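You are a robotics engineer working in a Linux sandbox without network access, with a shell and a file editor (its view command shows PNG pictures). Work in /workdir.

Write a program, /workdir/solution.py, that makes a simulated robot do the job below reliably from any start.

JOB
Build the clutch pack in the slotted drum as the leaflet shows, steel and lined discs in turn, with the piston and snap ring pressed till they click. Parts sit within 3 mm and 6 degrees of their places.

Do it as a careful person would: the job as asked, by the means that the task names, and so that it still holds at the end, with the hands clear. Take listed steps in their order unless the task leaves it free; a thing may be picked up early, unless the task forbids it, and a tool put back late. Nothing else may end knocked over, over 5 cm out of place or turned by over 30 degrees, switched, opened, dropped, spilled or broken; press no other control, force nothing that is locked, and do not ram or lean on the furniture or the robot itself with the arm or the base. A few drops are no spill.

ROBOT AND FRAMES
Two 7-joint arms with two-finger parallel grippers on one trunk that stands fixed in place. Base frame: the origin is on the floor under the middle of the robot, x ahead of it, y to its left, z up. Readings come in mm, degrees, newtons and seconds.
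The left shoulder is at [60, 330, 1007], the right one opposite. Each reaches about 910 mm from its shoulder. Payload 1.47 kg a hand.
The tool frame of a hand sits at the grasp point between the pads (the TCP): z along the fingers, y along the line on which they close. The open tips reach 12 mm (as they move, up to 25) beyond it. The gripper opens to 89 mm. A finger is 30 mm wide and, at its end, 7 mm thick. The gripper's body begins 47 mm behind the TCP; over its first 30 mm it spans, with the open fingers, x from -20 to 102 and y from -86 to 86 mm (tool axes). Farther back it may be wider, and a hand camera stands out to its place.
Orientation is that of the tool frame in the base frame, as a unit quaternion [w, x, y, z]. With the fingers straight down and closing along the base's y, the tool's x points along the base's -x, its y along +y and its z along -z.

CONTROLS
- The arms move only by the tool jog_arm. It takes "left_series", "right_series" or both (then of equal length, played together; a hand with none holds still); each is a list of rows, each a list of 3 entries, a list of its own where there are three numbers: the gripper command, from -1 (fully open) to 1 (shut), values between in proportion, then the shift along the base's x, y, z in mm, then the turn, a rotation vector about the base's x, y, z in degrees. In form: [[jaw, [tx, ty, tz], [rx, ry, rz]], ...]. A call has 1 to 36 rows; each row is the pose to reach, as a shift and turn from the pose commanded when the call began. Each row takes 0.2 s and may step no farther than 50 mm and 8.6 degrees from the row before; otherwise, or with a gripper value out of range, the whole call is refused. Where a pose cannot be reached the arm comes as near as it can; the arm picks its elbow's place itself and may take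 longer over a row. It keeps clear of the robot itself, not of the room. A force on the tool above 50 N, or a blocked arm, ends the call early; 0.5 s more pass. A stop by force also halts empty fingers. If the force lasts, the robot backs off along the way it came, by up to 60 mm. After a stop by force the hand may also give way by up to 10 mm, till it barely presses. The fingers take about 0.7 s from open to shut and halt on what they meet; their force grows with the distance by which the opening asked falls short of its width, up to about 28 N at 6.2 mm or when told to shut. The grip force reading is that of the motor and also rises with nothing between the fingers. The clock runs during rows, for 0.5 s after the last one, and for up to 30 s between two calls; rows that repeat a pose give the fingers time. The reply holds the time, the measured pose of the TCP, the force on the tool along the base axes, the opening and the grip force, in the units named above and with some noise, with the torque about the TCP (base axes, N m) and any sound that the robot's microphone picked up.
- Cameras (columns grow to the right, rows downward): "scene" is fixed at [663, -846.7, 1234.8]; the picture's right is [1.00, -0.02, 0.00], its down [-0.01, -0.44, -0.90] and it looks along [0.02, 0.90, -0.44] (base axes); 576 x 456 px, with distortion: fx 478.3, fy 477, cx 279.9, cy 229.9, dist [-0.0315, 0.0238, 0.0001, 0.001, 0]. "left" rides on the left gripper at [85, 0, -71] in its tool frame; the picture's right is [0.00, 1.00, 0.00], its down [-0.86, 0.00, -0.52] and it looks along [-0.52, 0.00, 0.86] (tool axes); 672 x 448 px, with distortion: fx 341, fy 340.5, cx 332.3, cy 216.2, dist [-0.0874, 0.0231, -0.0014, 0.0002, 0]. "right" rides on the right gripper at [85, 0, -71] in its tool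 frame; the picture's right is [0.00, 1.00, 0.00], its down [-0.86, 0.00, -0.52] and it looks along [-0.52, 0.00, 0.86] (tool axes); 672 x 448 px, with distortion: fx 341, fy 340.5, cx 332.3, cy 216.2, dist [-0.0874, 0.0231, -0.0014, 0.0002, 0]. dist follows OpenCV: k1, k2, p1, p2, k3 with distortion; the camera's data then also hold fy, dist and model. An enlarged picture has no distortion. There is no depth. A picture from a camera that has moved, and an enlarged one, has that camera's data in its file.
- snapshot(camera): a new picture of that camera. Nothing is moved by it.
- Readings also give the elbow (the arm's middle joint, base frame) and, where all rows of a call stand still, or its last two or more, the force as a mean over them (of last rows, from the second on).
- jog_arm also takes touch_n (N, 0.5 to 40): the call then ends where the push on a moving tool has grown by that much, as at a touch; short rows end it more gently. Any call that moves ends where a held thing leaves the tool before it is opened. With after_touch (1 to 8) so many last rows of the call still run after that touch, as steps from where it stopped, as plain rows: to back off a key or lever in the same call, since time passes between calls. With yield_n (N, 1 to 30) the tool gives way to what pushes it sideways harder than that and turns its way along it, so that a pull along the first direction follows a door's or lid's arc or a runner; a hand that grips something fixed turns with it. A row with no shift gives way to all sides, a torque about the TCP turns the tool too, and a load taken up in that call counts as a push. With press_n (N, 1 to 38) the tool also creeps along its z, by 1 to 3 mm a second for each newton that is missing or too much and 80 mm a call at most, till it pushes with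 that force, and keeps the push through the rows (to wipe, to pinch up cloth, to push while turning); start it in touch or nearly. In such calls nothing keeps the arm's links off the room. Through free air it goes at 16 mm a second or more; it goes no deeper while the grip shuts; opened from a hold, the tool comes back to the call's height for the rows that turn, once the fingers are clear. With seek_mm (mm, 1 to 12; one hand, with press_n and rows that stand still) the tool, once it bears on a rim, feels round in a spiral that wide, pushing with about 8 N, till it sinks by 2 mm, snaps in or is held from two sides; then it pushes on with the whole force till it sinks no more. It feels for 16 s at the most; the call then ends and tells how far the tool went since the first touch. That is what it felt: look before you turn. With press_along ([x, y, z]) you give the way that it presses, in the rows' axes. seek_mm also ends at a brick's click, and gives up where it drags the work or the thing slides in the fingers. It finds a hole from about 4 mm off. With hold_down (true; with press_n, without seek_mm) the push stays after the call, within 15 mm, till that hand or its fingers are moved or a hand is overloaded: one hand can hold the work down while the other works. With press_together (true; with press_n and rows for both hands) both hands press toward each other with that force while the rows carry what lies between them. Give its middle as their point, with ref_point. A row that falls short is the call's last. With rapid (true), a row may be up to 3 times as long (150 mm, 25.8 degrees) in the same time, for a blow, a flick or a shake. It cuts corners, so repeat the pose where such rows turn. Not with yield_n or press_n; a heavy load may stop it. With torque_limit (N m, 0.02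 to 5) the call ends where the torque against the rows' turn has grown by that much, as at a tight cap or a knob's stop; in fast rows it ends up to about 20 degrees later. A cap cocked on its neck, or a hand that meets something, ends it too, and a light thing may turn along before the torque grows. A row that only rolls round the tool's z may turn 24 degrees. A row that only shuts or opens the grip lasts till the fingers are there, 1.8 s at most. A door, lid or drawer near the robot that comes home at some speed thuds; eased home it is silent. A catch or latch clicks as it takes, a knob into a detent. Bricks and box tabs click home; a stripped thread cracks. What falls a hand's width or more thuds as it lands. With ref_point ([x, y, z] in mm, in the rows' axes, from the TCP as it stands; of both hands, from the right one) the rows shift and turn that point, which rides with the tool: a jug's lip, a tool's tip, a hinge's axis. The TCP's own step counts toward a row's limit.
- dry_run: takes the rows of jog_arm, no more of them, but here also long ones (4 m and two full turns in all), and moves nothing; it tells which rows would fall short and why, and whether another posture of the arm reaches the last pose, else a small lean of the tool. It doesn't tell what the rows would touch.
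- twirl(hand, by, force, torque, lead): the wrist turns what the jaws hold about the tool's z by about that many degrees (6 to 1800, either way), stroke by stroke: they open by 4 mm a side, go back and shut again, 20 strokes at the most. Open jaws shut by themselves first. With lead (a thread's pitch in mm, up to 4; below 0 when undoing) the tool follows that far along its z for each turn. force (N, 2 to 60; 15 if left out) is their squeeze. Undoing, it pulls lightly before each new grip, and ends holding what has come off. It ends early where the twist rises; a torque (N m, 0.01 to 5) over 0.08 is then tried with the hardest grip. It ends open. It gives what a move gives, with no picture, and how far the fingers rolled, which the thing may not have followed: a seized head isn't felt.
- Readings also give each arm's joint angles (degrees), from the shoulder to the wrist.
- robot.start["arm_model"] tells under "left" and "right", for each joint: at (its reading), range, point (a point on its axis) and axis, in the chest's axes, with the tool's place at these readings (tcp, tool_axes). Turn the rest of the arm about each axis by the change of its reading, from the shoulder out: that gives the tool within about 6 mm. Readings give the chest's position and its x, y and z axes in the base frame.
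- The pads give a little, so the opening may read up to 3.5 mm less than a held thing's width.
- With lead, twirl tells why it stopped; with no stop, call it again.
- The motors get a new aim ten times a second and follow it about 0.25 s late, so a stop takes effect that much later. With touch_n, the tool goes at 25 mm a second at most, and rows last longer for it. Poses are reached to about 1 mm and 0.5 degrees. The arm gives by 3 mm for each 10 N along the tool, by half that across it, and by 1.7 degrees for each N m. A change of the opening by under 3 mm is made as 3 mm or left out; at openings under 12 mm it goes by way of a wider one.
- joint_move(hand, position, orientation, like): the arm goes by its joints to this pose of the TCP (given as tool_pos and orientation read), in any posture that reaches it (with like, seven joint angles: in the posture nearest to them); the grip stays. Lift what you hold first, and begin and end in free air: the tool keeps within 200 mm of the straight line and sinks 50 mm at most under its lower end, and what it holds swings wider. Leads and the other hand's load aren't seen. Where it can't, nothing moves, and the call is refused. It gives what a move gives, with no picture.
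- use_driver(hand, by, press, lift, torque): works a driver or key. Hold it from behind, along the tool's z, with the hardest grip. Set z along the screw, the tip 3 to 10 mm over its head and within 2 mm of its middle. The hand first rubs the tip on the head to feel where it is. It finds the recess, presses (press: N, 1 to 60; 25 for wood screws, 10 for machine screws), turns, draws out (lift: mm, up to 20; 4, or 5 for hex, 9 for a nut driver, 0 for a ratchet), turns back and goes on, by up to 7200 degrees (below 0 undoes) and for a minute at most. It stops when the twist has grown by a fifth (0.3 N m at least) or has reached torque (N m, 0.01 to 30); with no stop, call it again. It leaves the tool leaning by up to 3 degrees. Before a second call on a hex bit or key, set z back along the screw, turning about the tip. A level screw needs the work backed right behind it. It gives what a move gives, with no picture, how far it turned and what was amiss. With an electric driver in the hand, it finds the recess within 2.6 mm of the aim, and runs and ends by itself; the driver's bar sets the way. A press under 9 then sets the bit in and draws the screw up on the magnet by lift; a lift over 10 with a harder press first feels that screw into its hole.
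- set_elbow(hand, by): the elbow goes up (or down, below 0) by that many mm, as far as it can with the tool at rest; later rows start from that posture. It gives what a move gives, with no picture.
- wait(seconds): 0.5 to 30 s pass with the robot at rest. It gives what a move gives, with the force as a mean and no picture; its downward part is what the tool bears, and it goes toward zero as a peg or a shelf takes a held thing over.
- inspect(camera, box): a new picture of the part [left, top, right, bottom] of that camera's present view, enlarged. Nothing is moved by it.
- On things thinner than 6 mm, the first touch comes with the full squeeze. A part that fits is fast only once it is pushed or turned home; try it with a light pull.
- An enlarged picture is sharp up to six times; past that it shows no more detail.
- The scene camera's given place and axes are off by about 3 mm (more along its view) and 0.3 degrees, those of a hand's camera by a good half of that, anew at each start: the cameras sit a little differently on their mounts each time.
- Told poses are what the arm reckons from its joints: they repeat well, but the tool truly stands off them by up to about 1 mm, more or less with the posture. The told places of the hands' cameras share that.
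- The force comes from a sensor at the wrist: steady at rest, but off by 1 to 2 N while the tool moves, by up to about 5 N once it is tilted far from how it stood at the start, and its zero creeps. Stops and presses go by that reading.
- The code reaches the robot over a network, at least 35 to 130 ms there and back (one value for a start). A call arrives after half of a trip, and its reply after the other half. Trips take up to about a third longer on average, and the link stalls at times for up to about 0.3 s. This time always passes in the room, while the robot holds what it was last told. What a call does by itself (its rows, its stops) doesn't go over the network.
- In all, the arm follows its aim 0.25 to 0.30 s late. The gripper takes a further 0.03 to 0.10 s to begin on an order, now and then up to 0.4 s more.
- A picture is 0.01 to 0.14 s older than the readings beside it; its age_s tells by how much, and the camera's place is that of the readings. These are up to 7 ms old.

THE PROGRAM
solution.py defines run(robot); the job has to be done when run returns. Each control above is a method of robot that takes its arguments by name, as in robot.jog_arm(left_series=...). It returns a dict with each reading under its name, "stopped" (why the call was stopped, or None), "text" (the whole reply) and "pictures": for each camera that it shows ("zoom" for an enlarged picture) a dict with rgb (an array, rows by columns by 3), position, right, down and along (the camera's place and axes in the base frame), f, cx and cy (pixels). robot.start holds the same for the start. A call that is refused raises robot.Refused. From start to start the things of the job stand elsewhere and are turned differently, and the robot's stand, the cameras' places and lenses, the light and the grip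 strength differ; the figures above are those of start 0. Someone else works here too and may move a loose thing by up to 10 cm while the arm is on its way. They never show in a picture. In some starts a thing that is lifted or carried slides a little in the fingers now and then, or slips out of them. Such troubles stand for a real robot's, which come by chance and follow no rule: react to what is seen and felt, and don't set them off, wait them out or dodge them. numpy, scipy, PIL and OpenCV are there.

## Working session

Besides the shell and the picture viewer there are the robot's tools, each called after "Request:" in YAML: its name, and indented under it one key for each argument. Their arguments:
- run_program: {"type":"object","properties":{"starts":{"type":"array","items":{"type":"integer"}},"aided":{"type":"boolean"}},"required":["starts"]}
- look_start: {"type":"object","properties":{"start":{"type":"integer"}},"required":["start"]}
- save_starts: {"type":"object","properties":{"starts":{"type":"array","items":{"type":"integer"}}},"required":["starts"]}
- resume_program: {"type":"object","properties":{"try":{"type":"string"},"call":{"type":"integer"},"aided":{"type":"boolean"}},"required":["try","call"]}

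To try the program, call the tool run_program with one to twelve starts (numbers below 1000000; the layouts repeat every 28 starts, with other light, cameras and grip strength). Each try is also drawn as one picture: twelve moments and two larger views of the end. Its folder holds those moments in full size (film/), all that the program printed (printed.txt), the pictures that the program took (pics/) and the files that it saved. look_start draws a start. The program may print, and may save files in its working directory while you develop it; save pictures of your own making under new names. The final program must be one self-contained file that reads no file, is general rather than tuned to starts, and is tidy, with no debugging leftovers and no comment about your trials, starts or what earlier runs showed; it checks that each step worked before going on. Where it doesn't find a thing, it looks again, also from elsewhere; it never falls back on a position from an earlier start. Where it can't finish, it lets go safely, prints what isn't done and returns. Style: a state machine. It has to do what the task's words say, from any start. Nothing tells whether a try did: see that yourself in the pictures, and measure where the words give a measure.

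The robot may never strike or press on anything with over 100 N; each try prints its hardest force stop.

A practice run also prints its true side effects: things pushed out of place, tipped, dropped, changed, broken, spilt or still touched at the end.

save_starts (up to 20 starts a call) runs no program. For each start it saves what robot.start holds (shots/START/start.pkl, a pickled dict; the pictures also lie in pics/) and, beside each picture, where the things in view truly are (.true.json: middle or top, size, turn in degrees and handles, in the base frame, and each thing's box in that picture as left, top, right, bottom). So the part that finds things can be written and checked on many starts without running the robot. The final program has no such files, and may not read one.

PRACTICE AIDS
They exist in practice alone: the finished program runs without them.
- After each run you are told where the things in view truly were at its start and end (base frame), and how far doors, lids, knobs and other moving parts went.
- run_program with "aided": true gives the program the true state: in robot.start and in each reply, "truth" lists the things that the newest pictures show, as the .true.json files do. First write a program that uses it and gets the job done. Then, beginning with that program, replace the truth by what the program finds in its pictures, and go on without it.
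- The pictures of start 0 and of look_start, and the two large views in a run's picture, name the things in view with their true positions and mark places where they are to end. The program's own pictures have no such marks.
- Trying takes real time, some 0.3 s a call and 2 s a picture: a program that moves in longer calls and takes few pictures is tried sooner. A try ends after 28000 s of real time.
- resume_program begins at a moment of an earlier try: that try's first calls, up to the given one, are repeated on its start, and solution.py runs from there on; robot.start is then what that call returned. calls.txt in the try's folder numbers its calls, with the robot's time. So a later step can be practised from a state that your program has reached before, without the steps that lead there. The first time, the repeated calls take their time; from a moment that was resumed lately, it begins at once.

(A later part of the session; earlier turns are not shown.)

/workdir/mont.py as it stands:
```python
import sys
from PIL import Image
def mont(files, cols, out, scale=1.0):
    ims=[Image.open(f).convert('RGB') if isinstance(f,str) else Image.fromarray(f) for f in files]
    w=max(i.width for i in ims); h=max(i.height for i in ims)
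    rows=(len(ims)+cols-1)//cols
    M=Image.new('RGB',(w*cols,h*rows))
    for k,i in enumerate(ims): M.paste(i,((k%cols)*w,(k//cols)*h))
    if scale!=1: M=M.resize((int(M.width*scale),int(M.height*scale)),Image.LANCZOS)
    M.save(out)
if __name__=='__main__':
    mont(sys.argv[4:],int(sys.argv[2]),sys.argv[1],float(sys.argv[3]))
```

View /workdir/tmp/a.png

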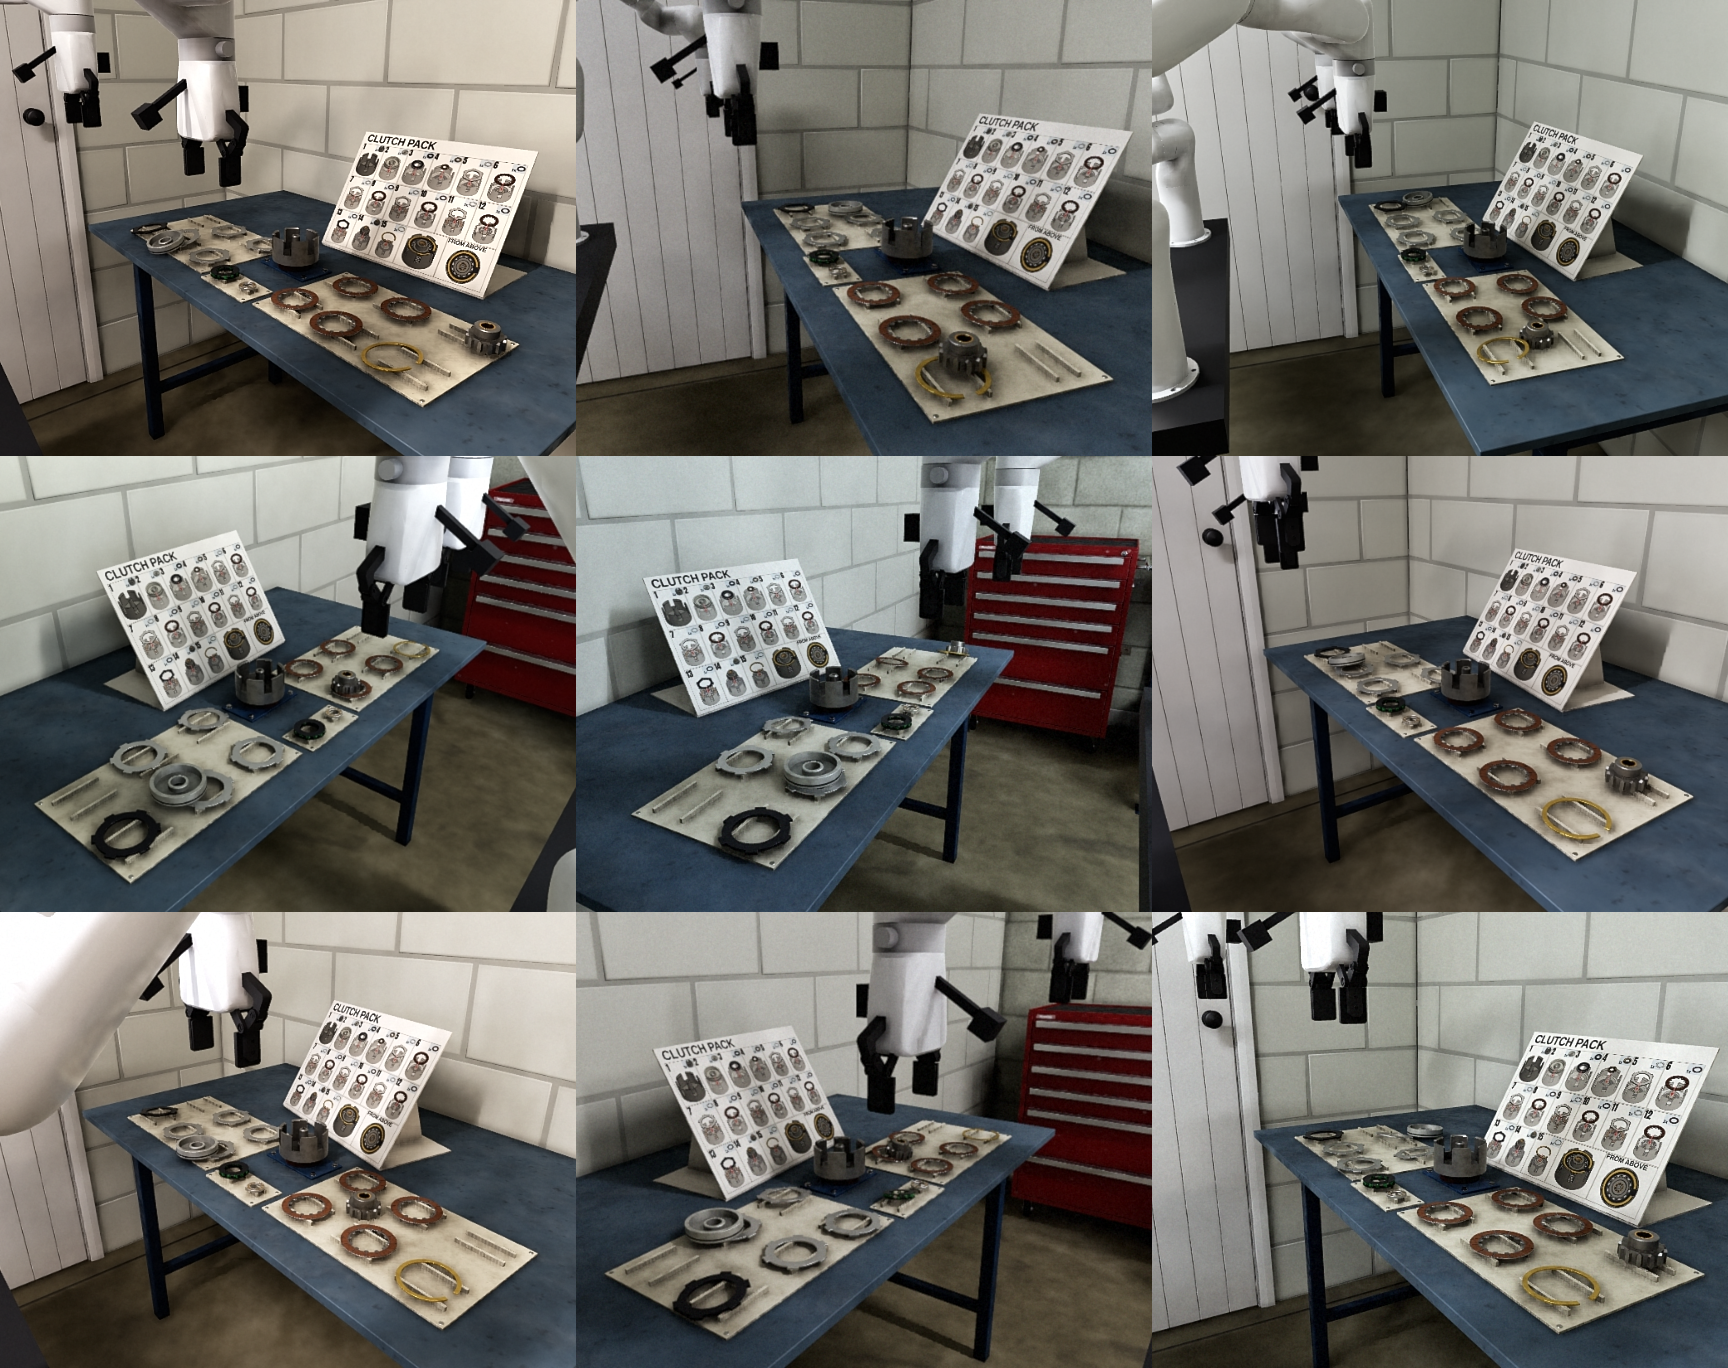

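```bash
cd /workdir; python3 - <<'EOF'
import json,pickle
for s in range(4,14):
    d={}
    for c in ['scene','left','right']:
        for t in json.load(open(f'shots/{s}/pics/000_{c}.true.json'))['things']:
            d[(t['name'],tuple(t['centre']))]=t
    print(s)
    print('; '.join(f"{t['name'].split()[0][:4]}{t['name'].split()[1][:2]} {[int(v) for v in t['centre']]} y{int(t['yaw'])}"+(f" T{t['tilt']}" if t['tilt'] else '') for k,t in sorted(d.items())))
EOF
```

```text
4
applpi [651, 255, 773] y13; linedi [620, -200, 763] y-87; linedi [624, -346, 763] y-83; linedi [753, -212, 763] y-90; linedi [757, -354, 763] y-94; luggst [620, 100, 763] y-57; luggst [620, 228, 763] y-52; luggst [772, 239, 763] y-62; luggst [777, 81, 761] y-62 T7; needth [590, -92, 764] y-90; retusp [590, -12, 766] y-90; slotdr [745, -50, 791] y-90; snapri [612, -459, 763] y-89; splihu [628, -192, 781] y-172 T2; thicba [633, 370, 764] y-65
5
applpi [630, 271, 773] y-159; linedi [619, -272, 763] y-90; linedi [624, -160, 763] y-92; linedi [750, -313, 762] y-99 T9; linedi [755, -150, 763] y-95; luggst [618, 279, 763] y-53; luggst [620, 150, 763] y-57; luggst [755, 280, 763] y-62; luggst [773, 131, 761] y-61 T7; needth [590, -42, 764] y-90; retusp [590, 36, 766] y-94; slotdr [745, 0, 791] y-90; snapri [622, -423, 773] y-90 T19; splihu [625, -471, 775] y-111 T19; thicba [621, 426, 764] y-60
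6
applpi [627, 277, 772] y149 T12; linedi [613, -337, 763] y-86; linedi [620, -200, 763] y-87; linedi [754, -338, 763] y-87; linedi [755, -200, 763] y-95; luggst [619, 101, 763] y-58; luggst [622, 227, 763] y-51; luggst [755, 230, 763] y-62; luggst [774, 86, 761] y-68 T7; needth [590, -92, 764] y-90; retusp [590, -12, 766] y-90; slotdr [745, -50, 791] y-90; snapri [619, -467, 763] y-84; splihu [746, -447, 778] y-140; thicba [628, 372, 764] y-58
7
applpi [588, 112, 773] y26; linedi [620, -200, 763] y-87; linedi [625, -339, 763] y-84; linedi [755, -330, 763] y-87; linedi [758, -203, 763] y-98; luggst [620, 100, 763] y-58; luggst [620, 230, 763] y-54; luggst [755, 100, 763] y-65; luggst [755, 230, 763] y-62; needth [590, -92, 764] y-90; retusp [595, -14, 766] y-87; snapri [620, -454, 763] y-97; splihu [691, -267, 770] y134; thicba [636, 380, 763] y-63 T8
8
applpi [766, 153, 773] y91; linedi [620, -430, 763] y-84; linedi [620, -300, 763] y-87; linedi [729, -319, 762] y-95 T9; linedi [757, -437, 763] y-92; luggst [607, 3, 763] y-52; luggst [620, 130, 763] y-54; luggst [754, 130, 763] y-62; luggst [773, -19, 761] y-68 T7; needth [590, -192, 764] y-90; retusp [598, -129, 765] y-91 T14; snapri [620, -557, 763] y-92; splihu [710, -323, 777] y9 T9; thicba [636, 274, 762] y-65 T7
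9
applpi [857, 282, 762] y-160 T4; linedi [620, -200, 763] y-87; linedi [628, -336, 763] y-83; linedi [747, -327, 763] y-89; linedi [757, -210, 763] y-101; luggst [603, 101, 763] y-57; luggst [620, 230, 763] y-54; luggst [745, 124, 762] y-82 T8; luggst [767, 273, 764] y-61 T12; needth [590, -92, 764] y-90; retusp [590, -21, 766] y-90; snapri [622, -458, 763] y-93; splihu [760, -459, 778] y18; thicba [620, 360, 764] y-60
10
applpi [786, 315, 772] y91 T17; linedi [616, -215, 763] y-91; linedi [617, -325, 763] y-85; linedi [751, -196, 763] y-92; linedi [761, -332, 763] y-101; luggst [620, 100, 763] y-57; luggst [620, 230, 763] y-54; luggst [755, 230, 763] y-62; luggst [768, 84, 762] y-67 T8; needth [588, -88, 764] y-89; retusp [597, -16, 766] y-93; snapri [628, -476, 762] y-90 T9; splihu [688, -343, 770] y-36; thicba [599, 362, 764] y-60
11
applpi [719, 171, 773] y169; linedi [619, -329, 763] y-86; linedi [627, -215, 763] y-84; linedi [752, -326, 763] y-94; linedi [752, -199, 763] y-88; luggst [620, 100, 763] y-57; luggst [620, 230, 763] y-54; luggst [755, 98, 763] y-67; luggst [755, 230, 763] y-62; needth [589, -86, 764] y-88; retusp [593, -18, 766] y-88; snapri [612, -437, 762] y-92 T9; splihu [808, -395, 770] y118; thicba [706, 368, 762] y-54 T7
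12
applpi [590, 246, 773] y-65; linedi [617, -328, 763] y-87; linedi [619, -199, 773] y-84 T19; linedi [752, -189, 763] y-93; linedi [754, -311, 763] y-92; luggst [618, 238, 763] y-41; luggst [620, 100, 763] y-57; luggst [755, 100, 763] y-65; luggst [755, 230, 763] y-62; needth [590, -92, 764] y-90; retusp [593, -28, 766] y-94; snapri [673, -444, 760] y-85 T7; splihu [571, -213, 775] y-83 T19; thicba [604, 367, 764] y-54
13
applpi [754, 245, 773] y-164; linedi [618, -207, 763] y-81; linedi [625, -318, 763] y-93; linedi [755, -341, 763] y-92; linedi [759, -204, 763] y-91; luggst [599, 99, 763] y-61; luggst [620, 230, 763] y-54; luggst [755, 230, 763] y-62; luggst [764, 86, 763] y-63; needth [590, -92, 764] y-90; retusp [590, -12, 766] y-90; slotdr [745, -50, 791] y-90; snapri [624, -466, 763] y-88; splihu [759, -557, 766] y89; thicba [603, 362, 764] y-49
```

View /workdir/runs/002_start0/film.png

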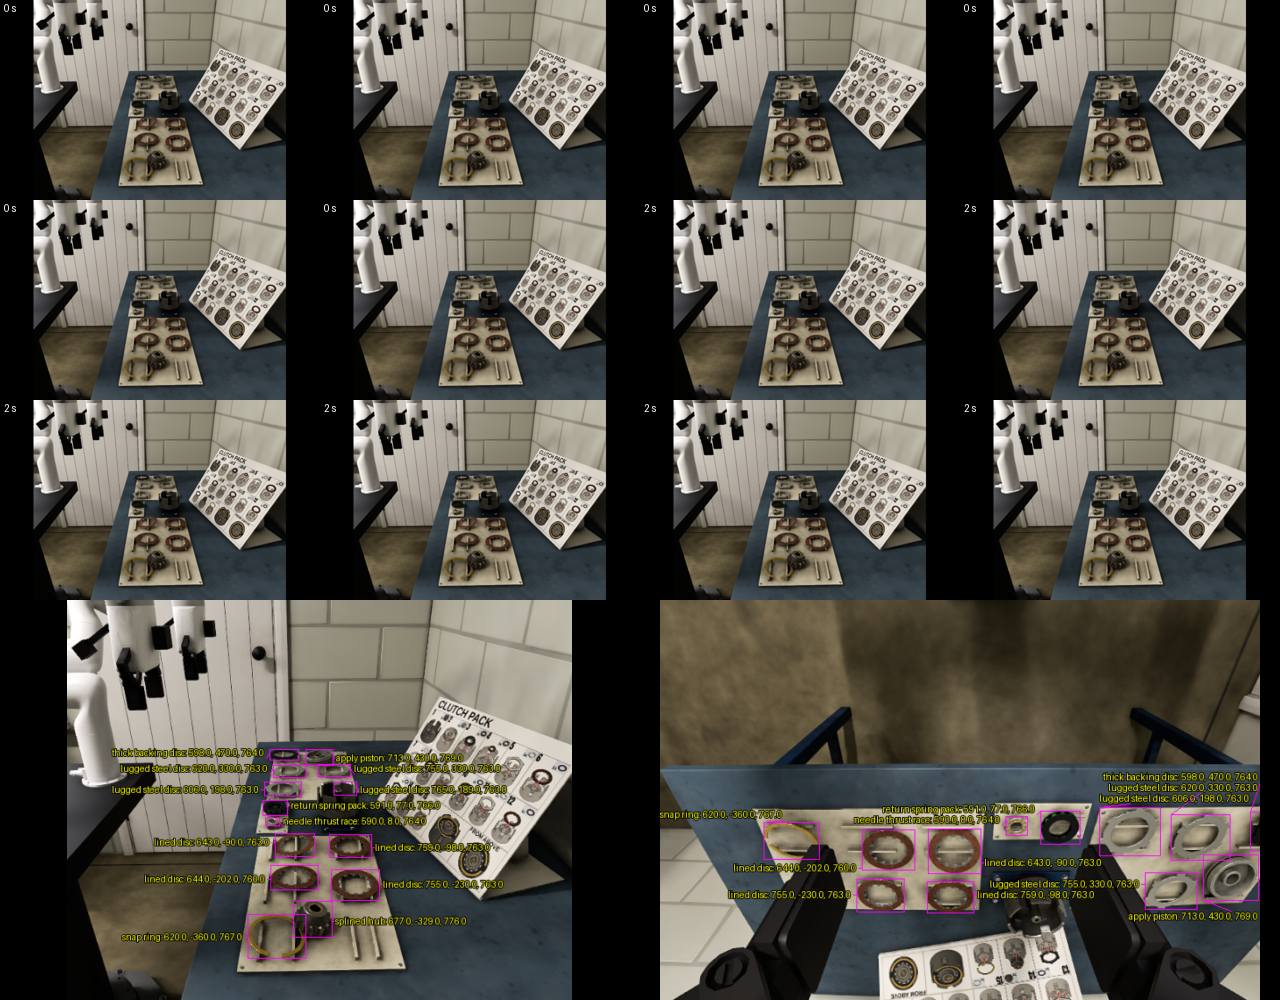

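```bash
cd /workdir; python3 -c "
import numpy,scipy,cv2,PIL;print(numpy.__version__,scipy.__version__,cv2.__version__,PIL.__version__)"; python3 -c "import matplotlib" ; free -g
cat > solution.py <<'EOF'
import numpy as np
from scipy.spatial.transform import Rotation as Rot
def quat2R(q): return Rot.from_quat([q[1],q[2],q[3],q[0]]).as_matrix()
DOWN=np.diag([-1.,1,-1])
def run(robot):
    s=robot.start
    def dry(hand,p,R):
        p0=np.array(s[hand+'_tool_pos']);R0=quat2R(s[hand+'_orientation'])
        rv=Rot.from_matrix(R@R0.T).as_rotvec(degrees=True)
        r=robot.dry_run(**{hand+'_series':[[-1,list(map(float,np.array(p)-p0)),list(map(float,rv))]]})
        print(hand,p,np.round(rv),{k:v for k,v in r.items()})
    for y in (330,200,100,0,-50,-150):
        dry('left',[745,y,815],DOWN)
    for lean in (10,20,30,40):
        for y in (0,-150):
            d=np.array([685,y-330,0.]);d/=np.linalg.norm(d)
            az=np.degrees(np.arctan2(d[1],d[0]))
            R=Rot.from_euler('z',az,degrees=True).as_matrix()@Rot.from_euler('y',-lean,degrees=True).as_matrix()@DOWN
            dry('left',[745,y,815],R)
EOF
```

```text
2.3.5 1.16.1 4.12.0 12.3.0
               total        used        free      shared  buff/cache   available
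Mem:               3           0           3           0           0           3
Swap:              0           0           0Traceback (most recent call last):
  File "<string>", line 1, in <module>
    import matplotlib
ModuleNotFoundError: No module named 'matplotlib'
```

Request:
run_program:
  starts: [0]

```text
start 0: the program ran to its end; ended at 2 s after 14 calls; force stops 0; side effects: none; picture: runs/003_start0/film.png
truly, at the start (base frame, mm): return spring pack middle [591.0, 77.0, 766.0], turned -91.0 degrees; needle thrust race middle [590.0, 8.0, 764.0], turned -90.0 degrees; lugged steel disc middle [606.0, 198.0, 763.0], turned -65.0 degrees; lined disc middle [643.0, -90.0, 763.0], turned -87.0 degrees; lugged steel disc middle [765.0, 189.0, 763.0], turned -65.0 degrees; lined disc middle [759.0, -98.0, 763.0], turned -100.0 degrees; lugged steel disc middle [620.0, 330.0, 763.0], turned -54.0 degrees; lined disc middle [644.0, -202.0, 760.0], turned -85.0 degrees; lugged steel disc middle [755.0, 330.0, 763.0], turned -62.0 degrees; lined disc middle [755.0, -230.0, 763.0], turned -92.0 degrees; thick backing disc middle [598.0, 470.0, 764.0], turned -57.0 degrees; splined hub middle [677.0, -329.0, 776.0], turned 40.0 degrees; apply piston middle [713.0, 430.0, 769.0], turned -125.0 degrees; snap ring middle [620.0, -360.0, 767.0], turned -89.0 degrees
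truly, at the end (base frame, mm): return spring pack middle [591.0, 77.0, 766.0], turned -91.0 degrees; needle thrust race middle [590.0, 8.0, 764.0], turned -90.0 degrees; lugged steel disc middle [606.0, 198.0, 763.0], turned -65.0 degrees; lined disc middle [643.0, -90.0, 763.0], turned -87.0 degrees; lugged steel disc middle [765.0, 189.0, 763.0], turned -65.0 degrees; lined disc middle [759.0, -98.0, 763.0], turned -100.0 degrees; lugged steel disc middle [620.0, 330.0, 763.0], turned -54.0 degrees; lined disc middle [644.0, -202.0, 760.0], turned -85.0 degrees; lugged steel disc middle [755.0, 330.0, 763.0], turned -62.0 degrees; lined disc middle [755.0, -230.0, 763.0], turned -92.0 degrees; thick backing disc middle [598.0, 470.0, 764.0], turned -57.0 degrees; splined hub middle [677.0, -329.0, 776.0], turned 40.0 degrees; apply piston middle [713.0, 430.0, 769.0], turned -125.0 degrees; snap ring middle [620.0, -360.0, 767.0], turned -89.0 degrees
stopped': None, 'text': 'left hand would fall short: row 1 (row 1: the arm is stretched; short by 76.0 mm and 0.0 degrees; no clear posture reaches the last pose from here; it does with the tool turned by [-21.0, -21.0, 0.0] degrees about the base axes)', 'left hand would fall short': 'row 1 (row 1: the arm is stretched; short by 76.0 mm and 0.0 degrees; no clear posture reaches the last pose from here; it does with the tool turned by [-21.0, -21.0, 0.0] degrees about the base axes)', 'pictures': {}}
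left [745, -150, 815] [ 0.  0. -0.] {'stopped': None, 'text': 'left hand would fall short: row 1 (row 1: the arm is stretched; short by 140.0 mm and 0.0 degrees; no clear posture reaches the last pose from here)', 'left hand would fall short': 'row 1 (row 1: the arm is stretched; short by 140.0 mm and 0.0 degrees; no clear posture reaches the last pose from here)', 'pictures': {}}
left [745, 0, 815] [ -2. -10. -26.] {'stopped': None, 'text': 'every row is in reach', 'every row is in reach': '', 'pictures': {}}
left [745, -150, 815] [ -3. -10. -35.] {'stopped': None, 'text': 'left hand would fall short: row 1 (row 1: the arm is stretched; short by 94.0 mm and 6.0 degrees; no clear posture reaches the last pose from here)', 'left hand would fall short': 'row 1 (row 1: the arm is stretched; short by 94.0 mm and 6.0 degrees; no clear posture reaches the last pose from here)', 'pictures': {}}
left [745, 0, 815] [ -4. -20. -26.] {'stopped': None, 'text': 'every row is in reach', 'every row is in reach': '', 'pictures': {}}
left [745, -150, 815] [ -6. -19. -35.] {'stopped': None, 'text': 'left hand would fall short: row 1 (row 1: joint 7 at its end (1 is at the shoulder); short by 43.0 mm and 3.0 degrees; no clear posture reaches the last pose from here)', 'left hand would fall short': 'row 1 (row 1: joint 7 at its end (1 is at the shoulder); short by 43.0 mm and 3.0 degrees; no clear posture reaches the last pose from here)', 'pictures': {}}
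left [745, 0, 815] [ -7. -29. -25.] {'stopped': None, 'text': 'every row is in reach', 'every row is in reach': '', 'pictures': {}}
left [745, -150, 815] [ -9. -29. -34.] {'stopped': None, 'text': 'every row is in reach', 'every row is in reach': '', 'pictures': {}}
left [745, 0, 815] [ -9. -39. -25.] {'stopped': None, 'text': 'every row is in reach', 'every row is in reach': '', 'pictures': {}}
left [745, -150, 815] [-12. -39. -34.] {'stopped': None, 'text': 'every row is in reach', 'every row is in reach': '', 'pictures': {}}
```

```bash
cd /workdir; cat runs/*003*/printed.txt; ls runs
```

```text
left [745, 330, 815] [ 0.  0. -0.] {'stopped': None, 'text': 'every row is in reach', 'every row is in reach': '', 'pictures': {}}
left [745, 200, 815] [ 0.  0. -0.] {'stopped': None, 'text': 'every row is in reach', 'every row is in reach': '', 'pictures': {}}
left [745, 100, 815] [ 0.  0. -0.] {'stopped': None, 'text': 'every row is in reach', 'every row is in reach': '', 'pictures': {}}
left [745, 0, 815] [ 0.  0. -0.] {'stopped': None, 'text': 'left hand would fall short: row 1 (row 1: the arm is stretched; short by 48.0 mm and 0.0 degrees; no clear posture reaches the last pose from here; it does with the tool turned by [0.0, -30.0, 0.0] degrees about the base axes)', 'left hand would fall short': 'row 1 (row 1: the arm is stretched; short by 48.0 mm and 0.0 degrees; no clear posture reaches the last pose from here; it does with the tool turned by [0.0, -30.0, 0.0] degrees about the base axes)', 'pictures': {}}
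left [745, -50, 815] [ 0.  0. -0.] {'stopped': None, 'text': 'left hand would fall short: row 1 (row 1: the arm is stretched; short by 76.0 mm and 0.0 degrees; no clear posture reaches the last pose from here; it does with the tool turned by [-21.0, -21.0, 0.0] degrees about the base axes)', 'left hand would fall short': 'row 1 (row 1: the arm is stretched; short by 76.0 mm and 0.0 degrees; no clear posture reaches the last pose from here; it does with the tool turned by [-21.0, -21.0, 0.0] degrees about the base axes)', 'pictures': {}}
left [745, -150, 815] [ 0.  0. -0.] {'stopped': None, 'text': 'left hand would fall short: row 1 (row 1: the arm is stretched; short by 140.0 mm and 0.0 degrees; no clear posture reaches the last pose from here)', 'left hand would fall short': 'row 1 (row 1: the arm is stretched; short by 140.0 mm and 0.0 degrees; no clear posture reaches the last pose from here)', 'pictures': {}}
left [745, 0, 815] [ -2. -10. -26.] {'stopped': None, 'text': 'every row is in reach', 'every row is in reach': '', 'pictures': {}}
left [745, -150, 815] [ -3. -10. -35.] {'stopped': None, 'text': 'left hand would fall short: row 1 (row 1: the arm is stretched; short by 94.0 mm and 6.0 degrees; no clear posture reaches the last pose from here)', 'left hand would fall short': 'row 1 (row 1: the arm is stretched; short by 94.0 mm and 6.0 degrees; no clear posture reaches the last pose from here)', 'pictures': {}}
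left [745, 0, 815] [ -4. -20. -26.] {'stopped': None, 'text': 'every row is in reach', 'every row is in reach': '', 'pictures': {}}
left [745, -150, 815] [ -6. -19. -35.] {'stopped': None, 'text': 'left hand would fall short: row 1 (row 1: joint 7 at its end (1 is at the shoulder); short by 43.0 mm and 3.0 degrees; no clear posture reaches the last pose from here)', 'left hand would fall short': 'row 1 (row 1: joint 7 at its end (1 is at the shoulder); short by 43.0 mm and 3.0 degrees; no clear posture reaches the last pose from here)', 'pictures': {}}
left [745, 0, 815] [ -7. -29. -25.] {'stopped': None, 'text': 'every row is in reach', 'every row is in reach': '', 'pictures': {}}
left [745, -150, 815] [ -9. -29. -34.] {'stopped': None, 'text': 'every row is in reach', 'every row is in reach': '', 'pictures': {}}
left [745, 0, 815] [ -9. -39. -25.] {'stopped': None, 'text': 'every row is in reach', 'every row is in reach': '', 'pictures': {}}
left [745, -150, 815] [-12. -39. -34.] {'stopped': None, 'text': 'every row is in reach', 'every row is in reach': '', 'pictures': {}}
002_start0
003_start0
```

```bash
cd /workdir; mkdir -p dev; cat > dev/xlib.py <<'EOF'
import pickle
import numpy as np, cv2
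from scipy.spatial.transform import Rotation as Rot
DOWN=np.diag([-1.,1,-1])
def quat2R(q): return Rot.from_quat([q[1],q[2],q[3],q[0]]).as_matrix()
def Rx(a): return Rot.from_euler('x',a,degrees=True).as_matrix()
def Ry(a): return Rot.from_euler('y',a,degrees=True).as_matrix()
def Rz(a): return Rot.from_euler('z',a,degrees=True).as_matrix()
def tool(az,lean,roll=0): return Rz(az)@Ry(-lean)@DOWN@Rz(roll)
def jaw(w): return float(np.clip(1-2*w/89.,-1,1))
class X:
    def __init__(s,robot):
        s.r=robot; s.last=robot.start; s.w={h:robot.start[h+'_grip_width'] for h in('left','right')}; s.n=0
    def pose(s,h): return np.array(s.last[h+'_tool_pos']),quat2R(s.last[h+'_orientation'])
    def upd(s,r,h=None,tag=''):
        if 'left_tool_pos' in r: s.last=r
        if h:
            extra={k:v for k,v in r.items() if not k.startswith(('left_','right_','chest')) and k not in('text','pictures','truth','time') and v is not None}
            print(tag,h,'t',r['time'],r[h+'_tool_pos'],'F',r[h+'_force'],'M',r[h+'_moment'],'w',r[h+'_grip_width'],'g',r[h+'_finger_force'],extra)
        return r
    def go(s,h,p=None,R=None,w=None,step=40,astep=8,hold=0,tag='',**kw):
        p0,R0=s.pose(h)
        p=p0 if p is None else np.array(p,float); R=R0 if R is None else R
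        if w is not None: s.w[h]=w
        rv=Rot.from_matrix(R@R0.T).as_rotvec(degrees=True); d=p-p0
        n=int(max(1,np.ceil(np.linalg.norm(d)/step),np.ceil(np.linalg.norm(rv)/astep)))
        n=min(n,36-hold)
        rows=[[jaw(s.w[h]),(d*(i+1)/n).tolist(),(rv*(i+1)/n).tolist()] for i in range(n)]
        rows+=[rows[-1]]*hold
        return s.upd(s.r.jog_arm(**{h+'_series':rows},**kw),h,tag)
    def rel(s,h,d,w=None,rv=(0,0,0),n=1,hold=0,tag='',**kw):
        if w is not None: s.w[h]=w
        d=np.array(d,float);rv=np.array(rv,float)
        rows=[[jaw(s.w[h]),(d*(i+1)/n).tolist(),(rv*(i+1)/n).tolist()] for i in range(n)]
        rows+=[rows[-1]]*hold
        return s.upd(s.r.jog_arm(**{h+'_series':rows},**kw),h,tag)
    def grip(s,h,w,tag='grip'): return s.rel(h,(0,0,0),w,hold=4,tag=tag)
    def snap(s,c,name=None):
        r=s.r.snapshot(camera=c); pic=r['pictures'][c]; s.save(pic,r,name); return pic
    def save(s,pic,r,name):
        if name:
            pickle.dump({'pic':pic,'state':{k:v for k,v in s.last.items() if k not in('pictures',)},'truth':r.get('truth')},open(name+'.pkl','wb'))
            cv2.imwrite(name+'.png',pic['rgb'][...,::-1])
    def cam(s,c):
        if c=='scene': return s.r.start['pictures']['scene']
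        p,R=s.pose(c); st=s.r.start['pictures'].get(c) or s.r.snapshot(camera=c)['pictures'][c]
        p0,R0=np.array(s.r.start[c+'_tool_pos']),quat2R(s.r.start[c+'_orientation']); D=R@R0.T
        o=dict(st); o['position']=p+D@(st['position']-p0)
        for k in('right','down','along'): o[k]=D@st[k]
        return o
    def zoom(s,c,P,rad,name=None):
        k=s.cam(c); v=np.array(P)-k['position']; z=v@k['along']
        x,y=v@k['right']/z,v@k['down']/z; r2=x*x+y*y; g=1+k['dist'][0]*r2+k['dist'][1]*r2*r2
        u,w=k['f']*x*g+k['cx'],k['fy']*y*g+k['cy']; e=k['f']*rad/z
        H,W=k['rgb'].shape[:2]
        box=[max(0,u-e),max(0,w-e),min(W,u+e),min(H,w+e)]
        r=s.r.inspect(camera=c,box=[int(round(b)) for b in box]); pic=r['pictures']['zoom']; s.save(pic,r,name); return pic
EOF
cat > dev/mk.sh <<'EOF'
#!/bin/bash
cat /workdir/dev/xlib.py /workdir/dev/$1 > /workdir/solution.py
EOF
chmod +x dev/mk.sh
cat > dev/e1.py <<'EOF'
def run(robot):
    x=X(robot)
    P=np.array([660,-480,1130.])
    # tool x facing the scene camera
    r=x.go('right',P,Rz(-90)@DOWN)
    print(r['text']); print(r['pictures'].keys())
    x.go('right',P,Rz(-90)@DOWN)
    for w in (89,40,0):
        x.grip('right',w)
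        x.zoom('scene',P+[0,0,15],62,f'g{w}')
    x.zoom('scene',P+[0,0,-10],30,f'g0z')
    x.snap('right','rc0')
    x.zoom('scene',P+[0,0,60],140,f'whole')
    x.go('right',P,Rz(0)@DOWN,w=40)
    x.zoom('scene',P+[0,0,15],62,f'side')
    x.zoom('scene',P+[0,0,60],140,f'wholeside')
    x.snap('right','rc40')
EOF
dev/mk.sh e1.py
```

```text
(no output)
```

Request:
run_program:
  starts: [0]
  aided: true

```text
start 0: the program ran to its end; ended at 13 s after 15 calls; force stops 0; side effects: none; picture: runs/004_start0/film.png
truly, at the start (base frame, mm): return spring pack middle [591.0, 77.0, 766.0], turned -91.0 degrees; needle thrust race middle [590.0, 8.0, 764.0], turned -90.0 degrees; lugged steel disc middle [606.0, 198.0, 763.0], turned -65.0 degrees; lined disc middle [643.0, -90.0, 763.0], turned -87.0 degrees; lugged steel disc middle [765.0, 189.0, 763.0], turned -65.0 degrees; lined disc middle [759.0, -98.0, 763.0], turned -100.0 degrees; lugged steel disc middle [620.0, 330.0, 763.0], turned -54.0 degrees; lined disc middle [644.0, -202.0, 760.0], turned -85.0 degrees; lugged steel disc middle [755.0, 330.0, 763.0], turned -62.0 degrees; lined disc middle [755.0, -230.0, 763.0], turned -92.0 degrees; thick backing disc middle [598.0, 470.0, 764.0], turned -57.0 degrees; splined hub middle [677.0, -329.0, 776.0], turned 40.0 degrees; apply piston middle [713.0, 430.0, 769.0], turned -125.0 degrees; snap ring middle [620.0, -360.0, 767.0], turned -89.0 degrees
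truly, at the end (base frame, mm): return spring pack middle [591.0, 77.0, 766.0], turned -91.0 degrees; needle thrust race middle [590.0, 8.0, 764.0], turned -90.0 degrees; lugged steel disc middle [606.0, 198.0, 763.0], turned -65.0 degrees; lined disc middle [643.0, -90.0, 763.0], turned -87.0 degrees; lugged steel disc middle [765.0, 189.0, 763.0], turned -65.0 degrees; lined disc middle [759.0, -98.0, 763.0], turned -100.0 degrees; lugged steel disc middle [620.0, 330.0, 763.0], turned -54.0 degrees; lined disc middle [644.0, -202.0, 760.0], turned -85.0 degrees; lugged steel disc middle [755.0, 330.0, 763.0], turned -62.0 degrees; lined disc middle [755.0, -230.0, 763.0], turned -92.0 degrees; thick backing disc middle [598.0, 470.0, 764.0], turned -57.0 degrees; splined hub middle [677.0, -329.0, 776.0], turned 40.0 degrees; apply piston middle [713.0, 430.0, 769.0], turned -125.0 degrees; snap ring middle [620.0, -360.0, 767.0], turned -89.0 degrees
 right t 3.5 [653.7, -471.2, 1128.6] F [0.5, 0.5, 0.1] M [-0.08, 0.07, 0.01] w 89.0 g 0.1 {'right hand out of reach, approached as far as the arm can': 'row 13 (row 13: the arm is stretched; short by 11.0 mm and 2.0 degrees)', "right joints allow a turn about the tool's z of": [290.0, -60.0]}
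time: 3.5
left_tool_pos: [398.4, 235.0, 1069.4]
left_orientation: [0.001, 0.0, 1.0, 0.0]
left_force: [0.1, -0.1, -0.1]
left_moment: [0.01, 0.02, 0.0]
left_grip_width: 89.0
left_finger_force: 0.1
left_joint angles: [82.7, -42.5, -46.2, 122.3, -29.2, 90.1, -134.9]
left_elbow: [75.8, 505.1, 1248.0]
right_tool_pos: [653.7, -471.2, 1128.6]
right_orientation: [0.001, 0.695, 0.719, 0.001]
right_force: [0.5, 0.5, 0.1]
right_moment: [-0.08, 0.07, 0.01]
right_grip_width: 89.0
right_finger_force: 0.1
right_joint angles: [-7.1, 46.9, -29.0, 21.8, 22.8, 113.3, -110.3]
right_elbow: [300.1, -384.8, 1174.0]
right hand out of reach, approached as far as the arm can: row 13 (row 13: the arm is stretched; short by 11.0 mm and 2.0 degrees)
right joints allow a turn about the tool's z of: [290.0, -60.0]
chest position: [0.1, -0.1, 1006.9]
chest axes: [[1.0, -0.0001, 0.0], [0.0001, 1.0, 0.0], [0.0, 0.0, 1.0]]
dict_keys([])
 right t 4.3 [653.4, -472.0, 1128.7] F [0.2, 0.7, -0.4] M [-0.09, 0.02, 0.01] w 89.0 g 0.0 {'right hand out of reach, approached as far as the arm can': 'row 1 (row 1: the arm is stretched; short by 10.0 mm and 2.0 degrees)', "right joints allow a turn about the tool's z of": [290.0, -70.0]}
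grip right t 6.0 [653.4, -472.0, 1128.6] F [0.3, 0.5, -0.5] M [-0.07, 0.04, 0.01] w 89.0 g 0.1 {"right joints allow a turn about the tool's z of": [290.0, -60.0]}
grip right t 8.1 [653.4, -472.1, 1128.5] F [0.3, 0.3, -0.1] M [-0.04, 0.03, 0.01] w 39.7 g 0.1 {"right joints allow a turn about the tool's z of": [290.0, -60.0]}
grip right t 10.3 [653.4, -472.1, 1128.5] F [0.4, 0.3, -0.1] M [-0.04, 0.06, 0.01] w 0.0 g 22.6 {"right joints allow a turn about the tool's z of": [290.0, -60.0]}
 right t 12.6 [655.0, -475.0, 1127.6] F [0.5, -0.5, 0.3] M [0.06, 0.05, 0.01] w 40.0 g 0.1 {'right hand out of reach, approached as far as the arm can': 'row 5 (row 5: the arm is stretched; short by 2.0 mm and 4.0 degrees)', "right joints allow a turn about the tool's z of": [320.0, -40.0]}
```

```bash
cd /workdir; ls runs/004_start0; P=runs/004_start0; python3 mont.py tmp/a.png 3 1 $P/g89.png $P/g40.png $P/g0.png $P/g0z.png $P/whole.png $P/side.png $P/wholeside.png $P/rc0.png $P/rc40.png
```

```text
calls.txt
film
film.png
g0.pkl
g0.png
g0z.pkl
g0z.png
g40.pkl
g40.png
g89.pkl
g89.png
pics
printed.txt
rc0.pkl
rc0.png
rc40.pkl
rc40.png
side.pkl
side.png
solution.py
whole.pkl
whole.png
wholeside.pkl
wholeside.png
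```

View /workdir/tmp/a.png

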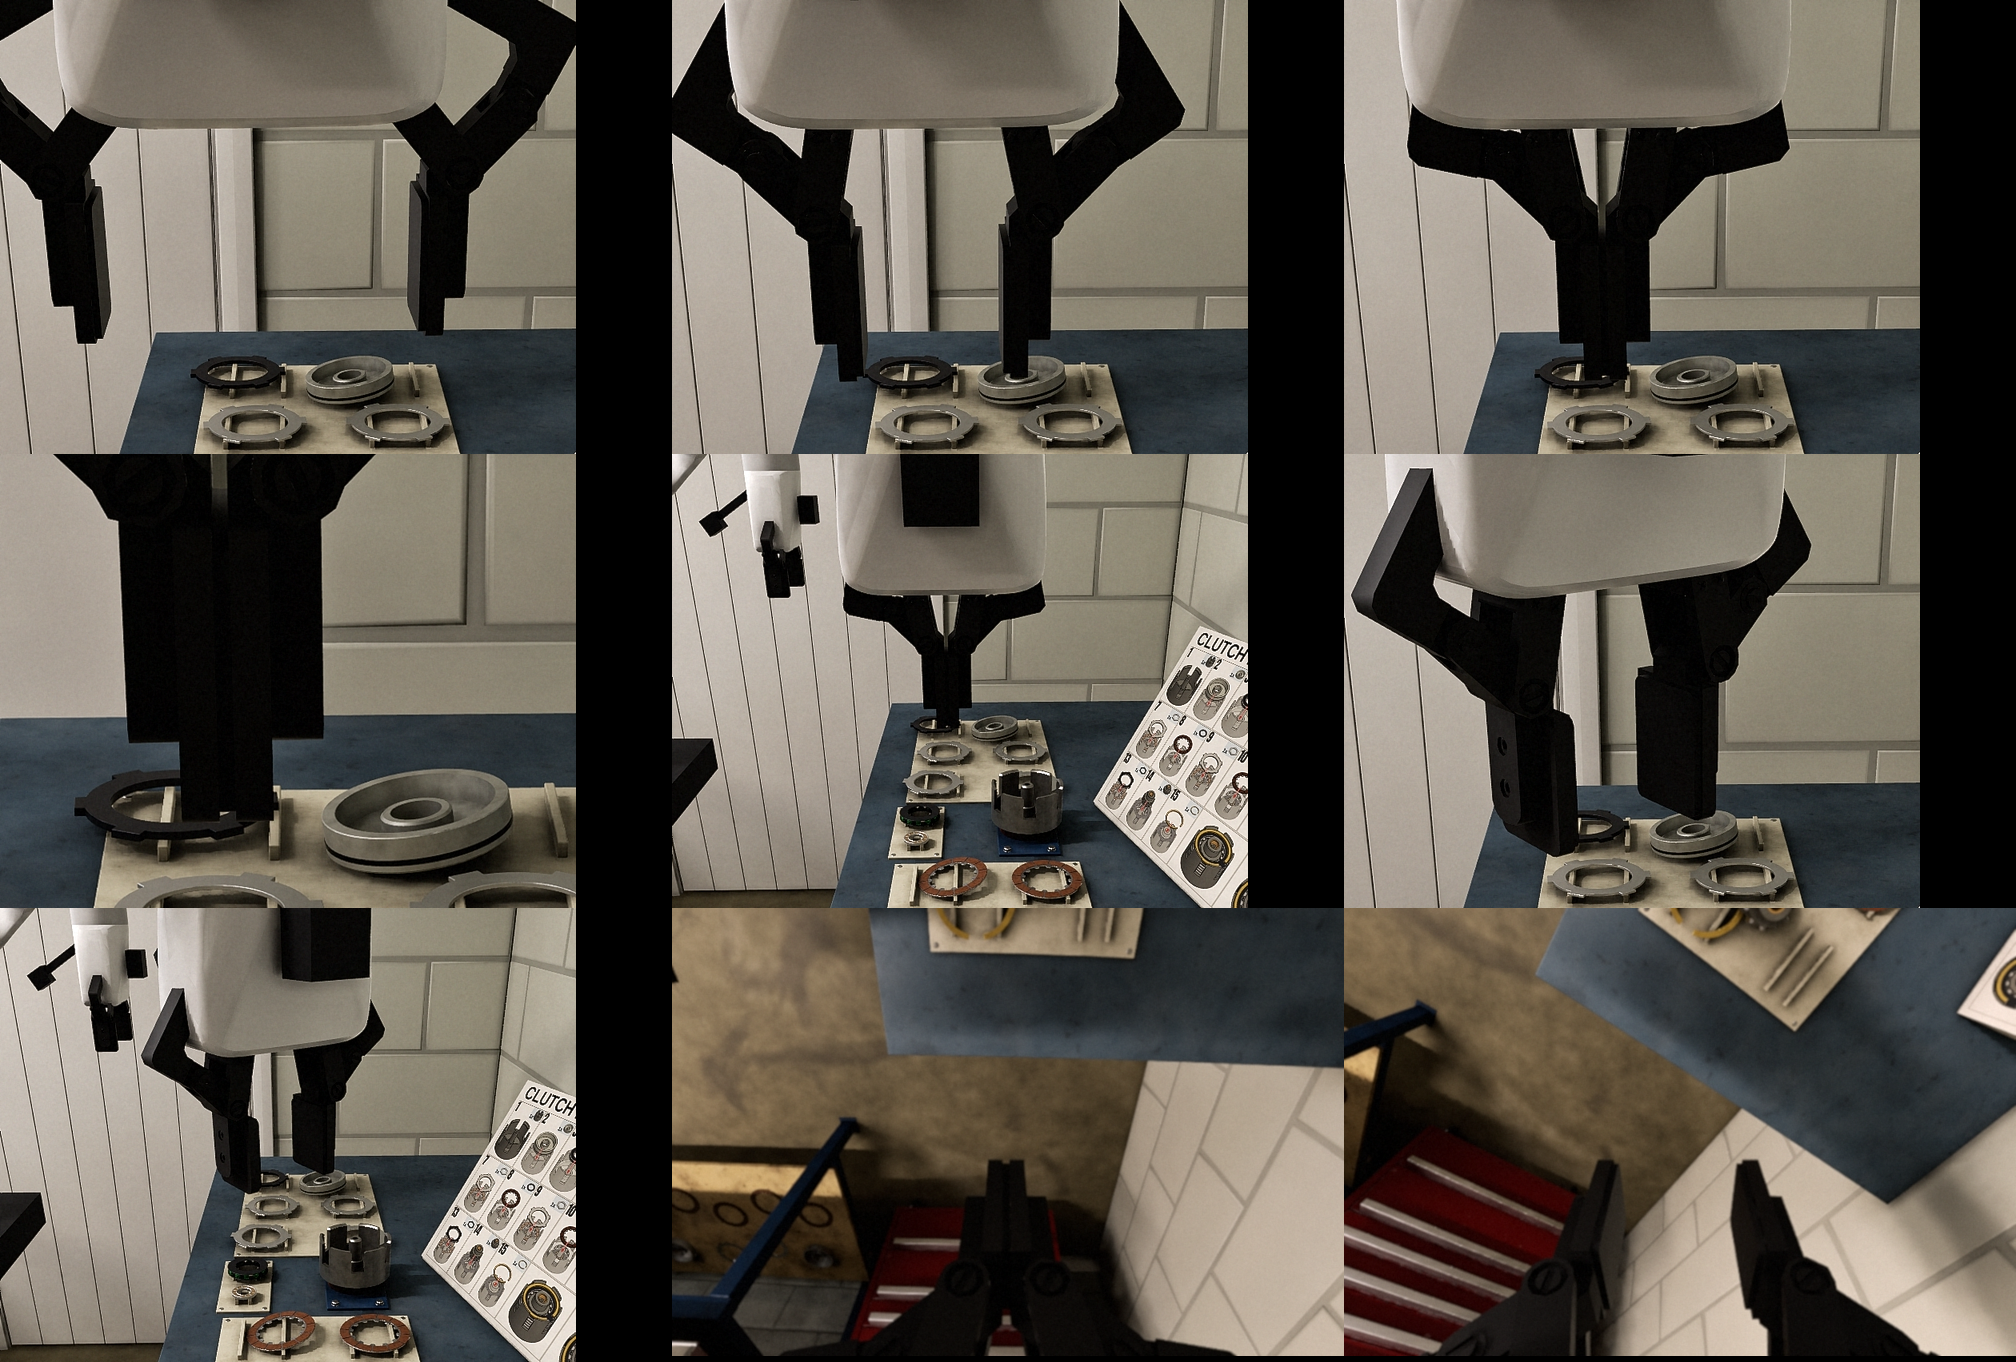

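```bash
cd /workdir; cat >> dev/xlib.py <<'EOF'
SH={'left':np.array([60,330,1007.]),'right':np.array([60,-330,1007.])}
CAMP=np.array([85,0,-71.]); CAMA=np.array([-.517,0,.856])
def azim(h,p): d=np.array(p)-SH[h]; return np.degrees(np.arctan2(d[1],d[0]))
def view(h,P,dist,lean,daz=0,roll=180):
    R=tool(azim(h,P)+daz,lean,roll)
    a=np.array([-.35,0,.937])
    return np.array(P)-R@(CAMP+dist*a),R
def turn_out(x,h):
    p,R=x.pose(h)
    sg=1 if x.last[h+'_joint angles'][6]<0 else -1
    for i in range(2):
        p,R=x.pose(h)
        x.go(h,p,R@Rz(SG*sg*80))
        print(x.last[h+'_joint angles'])
SG=1
EOF
cat > dev/e2.py <<'EOF'
def run(robot):
    x=X(robot)
    for h in('left','right'): turn_out(x,h)
    T={}
    for t in robot.start['truth']: T.setdefault(t['name'],[]).append(np.array(t['centre']))
    h='left'
    for name,P,rad in [('steel',[620,330,764],56),('piston',[713,430,775],56),('back',[598,470,766],56),('spring',[591,77,768],40),('race',[590,8,765],25),('drum',[745,50,805],65)]:
        for i,(lean,dist) in enumerate([(22,210),(-8 if P[0]<700 else 45,210)]):
            x.go(h,*view(h,P,dist,lean))
            x.zoom(h,P,rad,f'{name}{i}')
    x.snap(h,'ldrum')
    x.go(h,[450,350,1050],tool(0,0,180))
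    h='right'
    for name,P,rad in [('lined',[755,-230,764],52),('hub',[677,-329,780],42),('snap',[620,-360,767],54)]:
        for i,(lean,dist) in enumerate([(22,210),(-8 if P[0]<700 else 45,210)]):
            x.go(h,*view(h,P,dist,lean))
            x.zoom(h,P,rad,f'{name}{i}')
    x.go(h,[500,-100,1000],tool(10,25,180))
    x.snap(h,'rover')
EOF
dev/mk.sh e2.py
```

```text
(no output)
```

Request:
run_program:
  starts: [0]
  aided: true

```text
start 0: the program crashed; ended at 12 s after 10 calls; force stops 0; side effects: none; picture: runs/005_start0/film.png
truly, at the start (base frame, mm): return spring pack middle [591.0, 77.0, 766.0], turned -91.0 degrees; needle thrust race middle [590.0, 8.0, 764.0], turned -90.0 degrees; lugged steel disc middle [606.0, 198.0, 763.0], turned -65.0 degrees; lined disc middle [643.0, -90.0, 763.0], turned -87.0 degrees; lugged steel disc middle [765.0, 189.0, 763.0], turned -65.0 degrees; lined disc middle [759.0, -98.0, 763.0], turned -100.0 degrees; lugged steel disc middle [620.0, 330.0, 763.0], turned -54.0 degrees; lined disc middle [644.0, -202.0, 760.0], turned -85.0 degrees; lugged steel disc middle [755.0, 330.0, 763.0], turned -62.0 degrees; lined disc middle [755.0, -230.0, 763.0], turned -92.0 degrees; thick backing disc middle [598.0, 470.0, 764.0], turned -57.0 degrees; splined hub middle [677.0, -329.0, 776.0], turned 40.0 degrees; apply piston middle [713.0, 430.0, 769.0], turned -125.0 degrees; snap ring middle [620.0, -360.0, 767.0], turned -89.0 degrees
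truly, at the end (base frame, mm): return spring pack middle [591.0, 77.0, 766.0], turned -91.0 degrees; needle thrust race middle [590.0, 8.0, 764.0], turned -90.0 degrees; lugged steel disc middle [606.0, 198.0, 763.0], turned -65.0 degrees; lined disc middle [643.0, -90.0, 763.0], turned -87.0 degrees; lugged steel disc middle [765.0, 189.0, 763.0], turned -65.0 degrees; lined disc middle [759.0, -98.0, 763.0], turned -100.0 degrees; lugged steel disc middle [620.0, 330.0, 763.0], turned -54.0 degrees; lined disc middle [644.0, -202.0, 760.0], turned -85.0 degrees; lugged steel disc middle [755.0, 330.0, 763.0], turned -62.0 degrees; lined disc middle [755.0, -230.0, 763.0], turned -92.0 degrees; thick backing disc middle [598.0, 470.0, 764.0], turned -57.0 degrees; splined hub middle [677.0, -329.0, 776.0], turned 40.0 degrees; apply piston middle [713.0, 430.0, 769.0], turned -125.0 degrees; snap ring middle [620.0, -360.0, 767.0], turned -89.0 degrees
 the tool's z of": [0.0, -360.0]}
[139.4, -93.5, -35.4, 114.9, -63.9, 139.6, -175.3]
 left t 3.9 [398.8, 235.5, 1069.2] F [0.2, 0.2, 0.2] M [-0.02, 0.03, -0.01] w 89.0 g 0.1 {'left hand out of reach, approached as far as the arm can': "row 2 (row 2: the arm would meet the robot's body; short by 0.0 mm and 7.0 degrees)", "left joints allow a turn about the tool's z of": [0.0, -360.0]}
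[156.3, -102.3, -22.9, 112.4, -69.3, 155.9, -175.6]
 right t 6.5 [382.5, -85.6, 1076.2] F [0.4, 0.1, -0.1] M [-0.01, 0.05, 0.01] w 89.0 g 0.1 {"right joints allow a turn about the tool's z of": [240.0, -110.0]}
[36.5, -14.3, 0.6, 113.9, 0.1, 80.4, -62.9]
 right t 9.2 [381.8, -85.5, 1075.8] F [-0.3, 0.2, 0.3] M [-0.02, -0.04, 0.01] w 89.0 g 0.1 {"right joints allow a turn about the tool's z of": [160.0, -200.0]}
[27.1, -14.7, 8.9, 114.2, 2.0, 80.3, 15.3]
 left t 10.2 [398.6, 235.1, 1069.1] F [0.2, 0.1, 0.1] M [-0.01, 0.05, 0.0] w 89.0 g 0.0 {'left hand out of reach, approached as far as the arm can': "row 1 (row 1: the arm would meet the robot's body; short by 23.0 mm and 8.0 degrees)", "left joints allow a turn about the tool's z of": [0.0, -360.0]}
 left t 11.1 [398.6, 235.1, 1069.1] F [0.2, 0.1, 0.0] M [-0.02, 0.04, 0.0] w 89.0 g 0.1 {'left hand out of reach, approached as far as the arm can': "row 1 (row 1: the arm would meet the robot's body; short by 25.0 mm and 8.0 degrees)", "left joints allow a turn about the tool's z of": [0.0, -360.0]}
 left t 12.1 [398.6, 235.1, 1069.1] F [0.2, 0.0, 0.0] M [0.0, 0.03, 0.0] w 89.0 g 0.1 {'left hand out of reach, approached as far as the arm can': "row 1 (row 1: the arm would meet the robot's body; short by 33.0 mm and 8.0 degrees)", "left joints allow a turn about the tool's z of": [0.0, -360.0]}
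Traceback (most recent call last):
  File "solution.py", line 82, in run
    x.zoom(h,P,rad,f'{name}{i}')
    ~~~~~~^^^^^^^^^^^^^^^^^^^^^^
  File "solution.py", line 57, in zoom
    r=s.r.inspect(camera=c,box=[int(round(b)) for b in box]); pic=r['pictures']['zoom']; s.save(pic,r,name); return pic
Refused: -54 is not a number from 0 to 448
```

```bash
cd /workdir; cat >> dev/xlib.py <<'EOF'
def turn_out(x,h):
    m=x.r.start['arm_model'][h]
    sg=np.sign(np.dot(m['axis'][6],m['tool_axes'][2]))
    tot=-x.last[h+'_joint angles'][6]*sg
    for i in range(2):
        p,R=x.pose(h)
        x.go(h,p,R@Rz(tot/2))
    print(x.last[h+'_joint angles'])
EOF
dev/mk.sh e2.py
```

```text
(no output)
```

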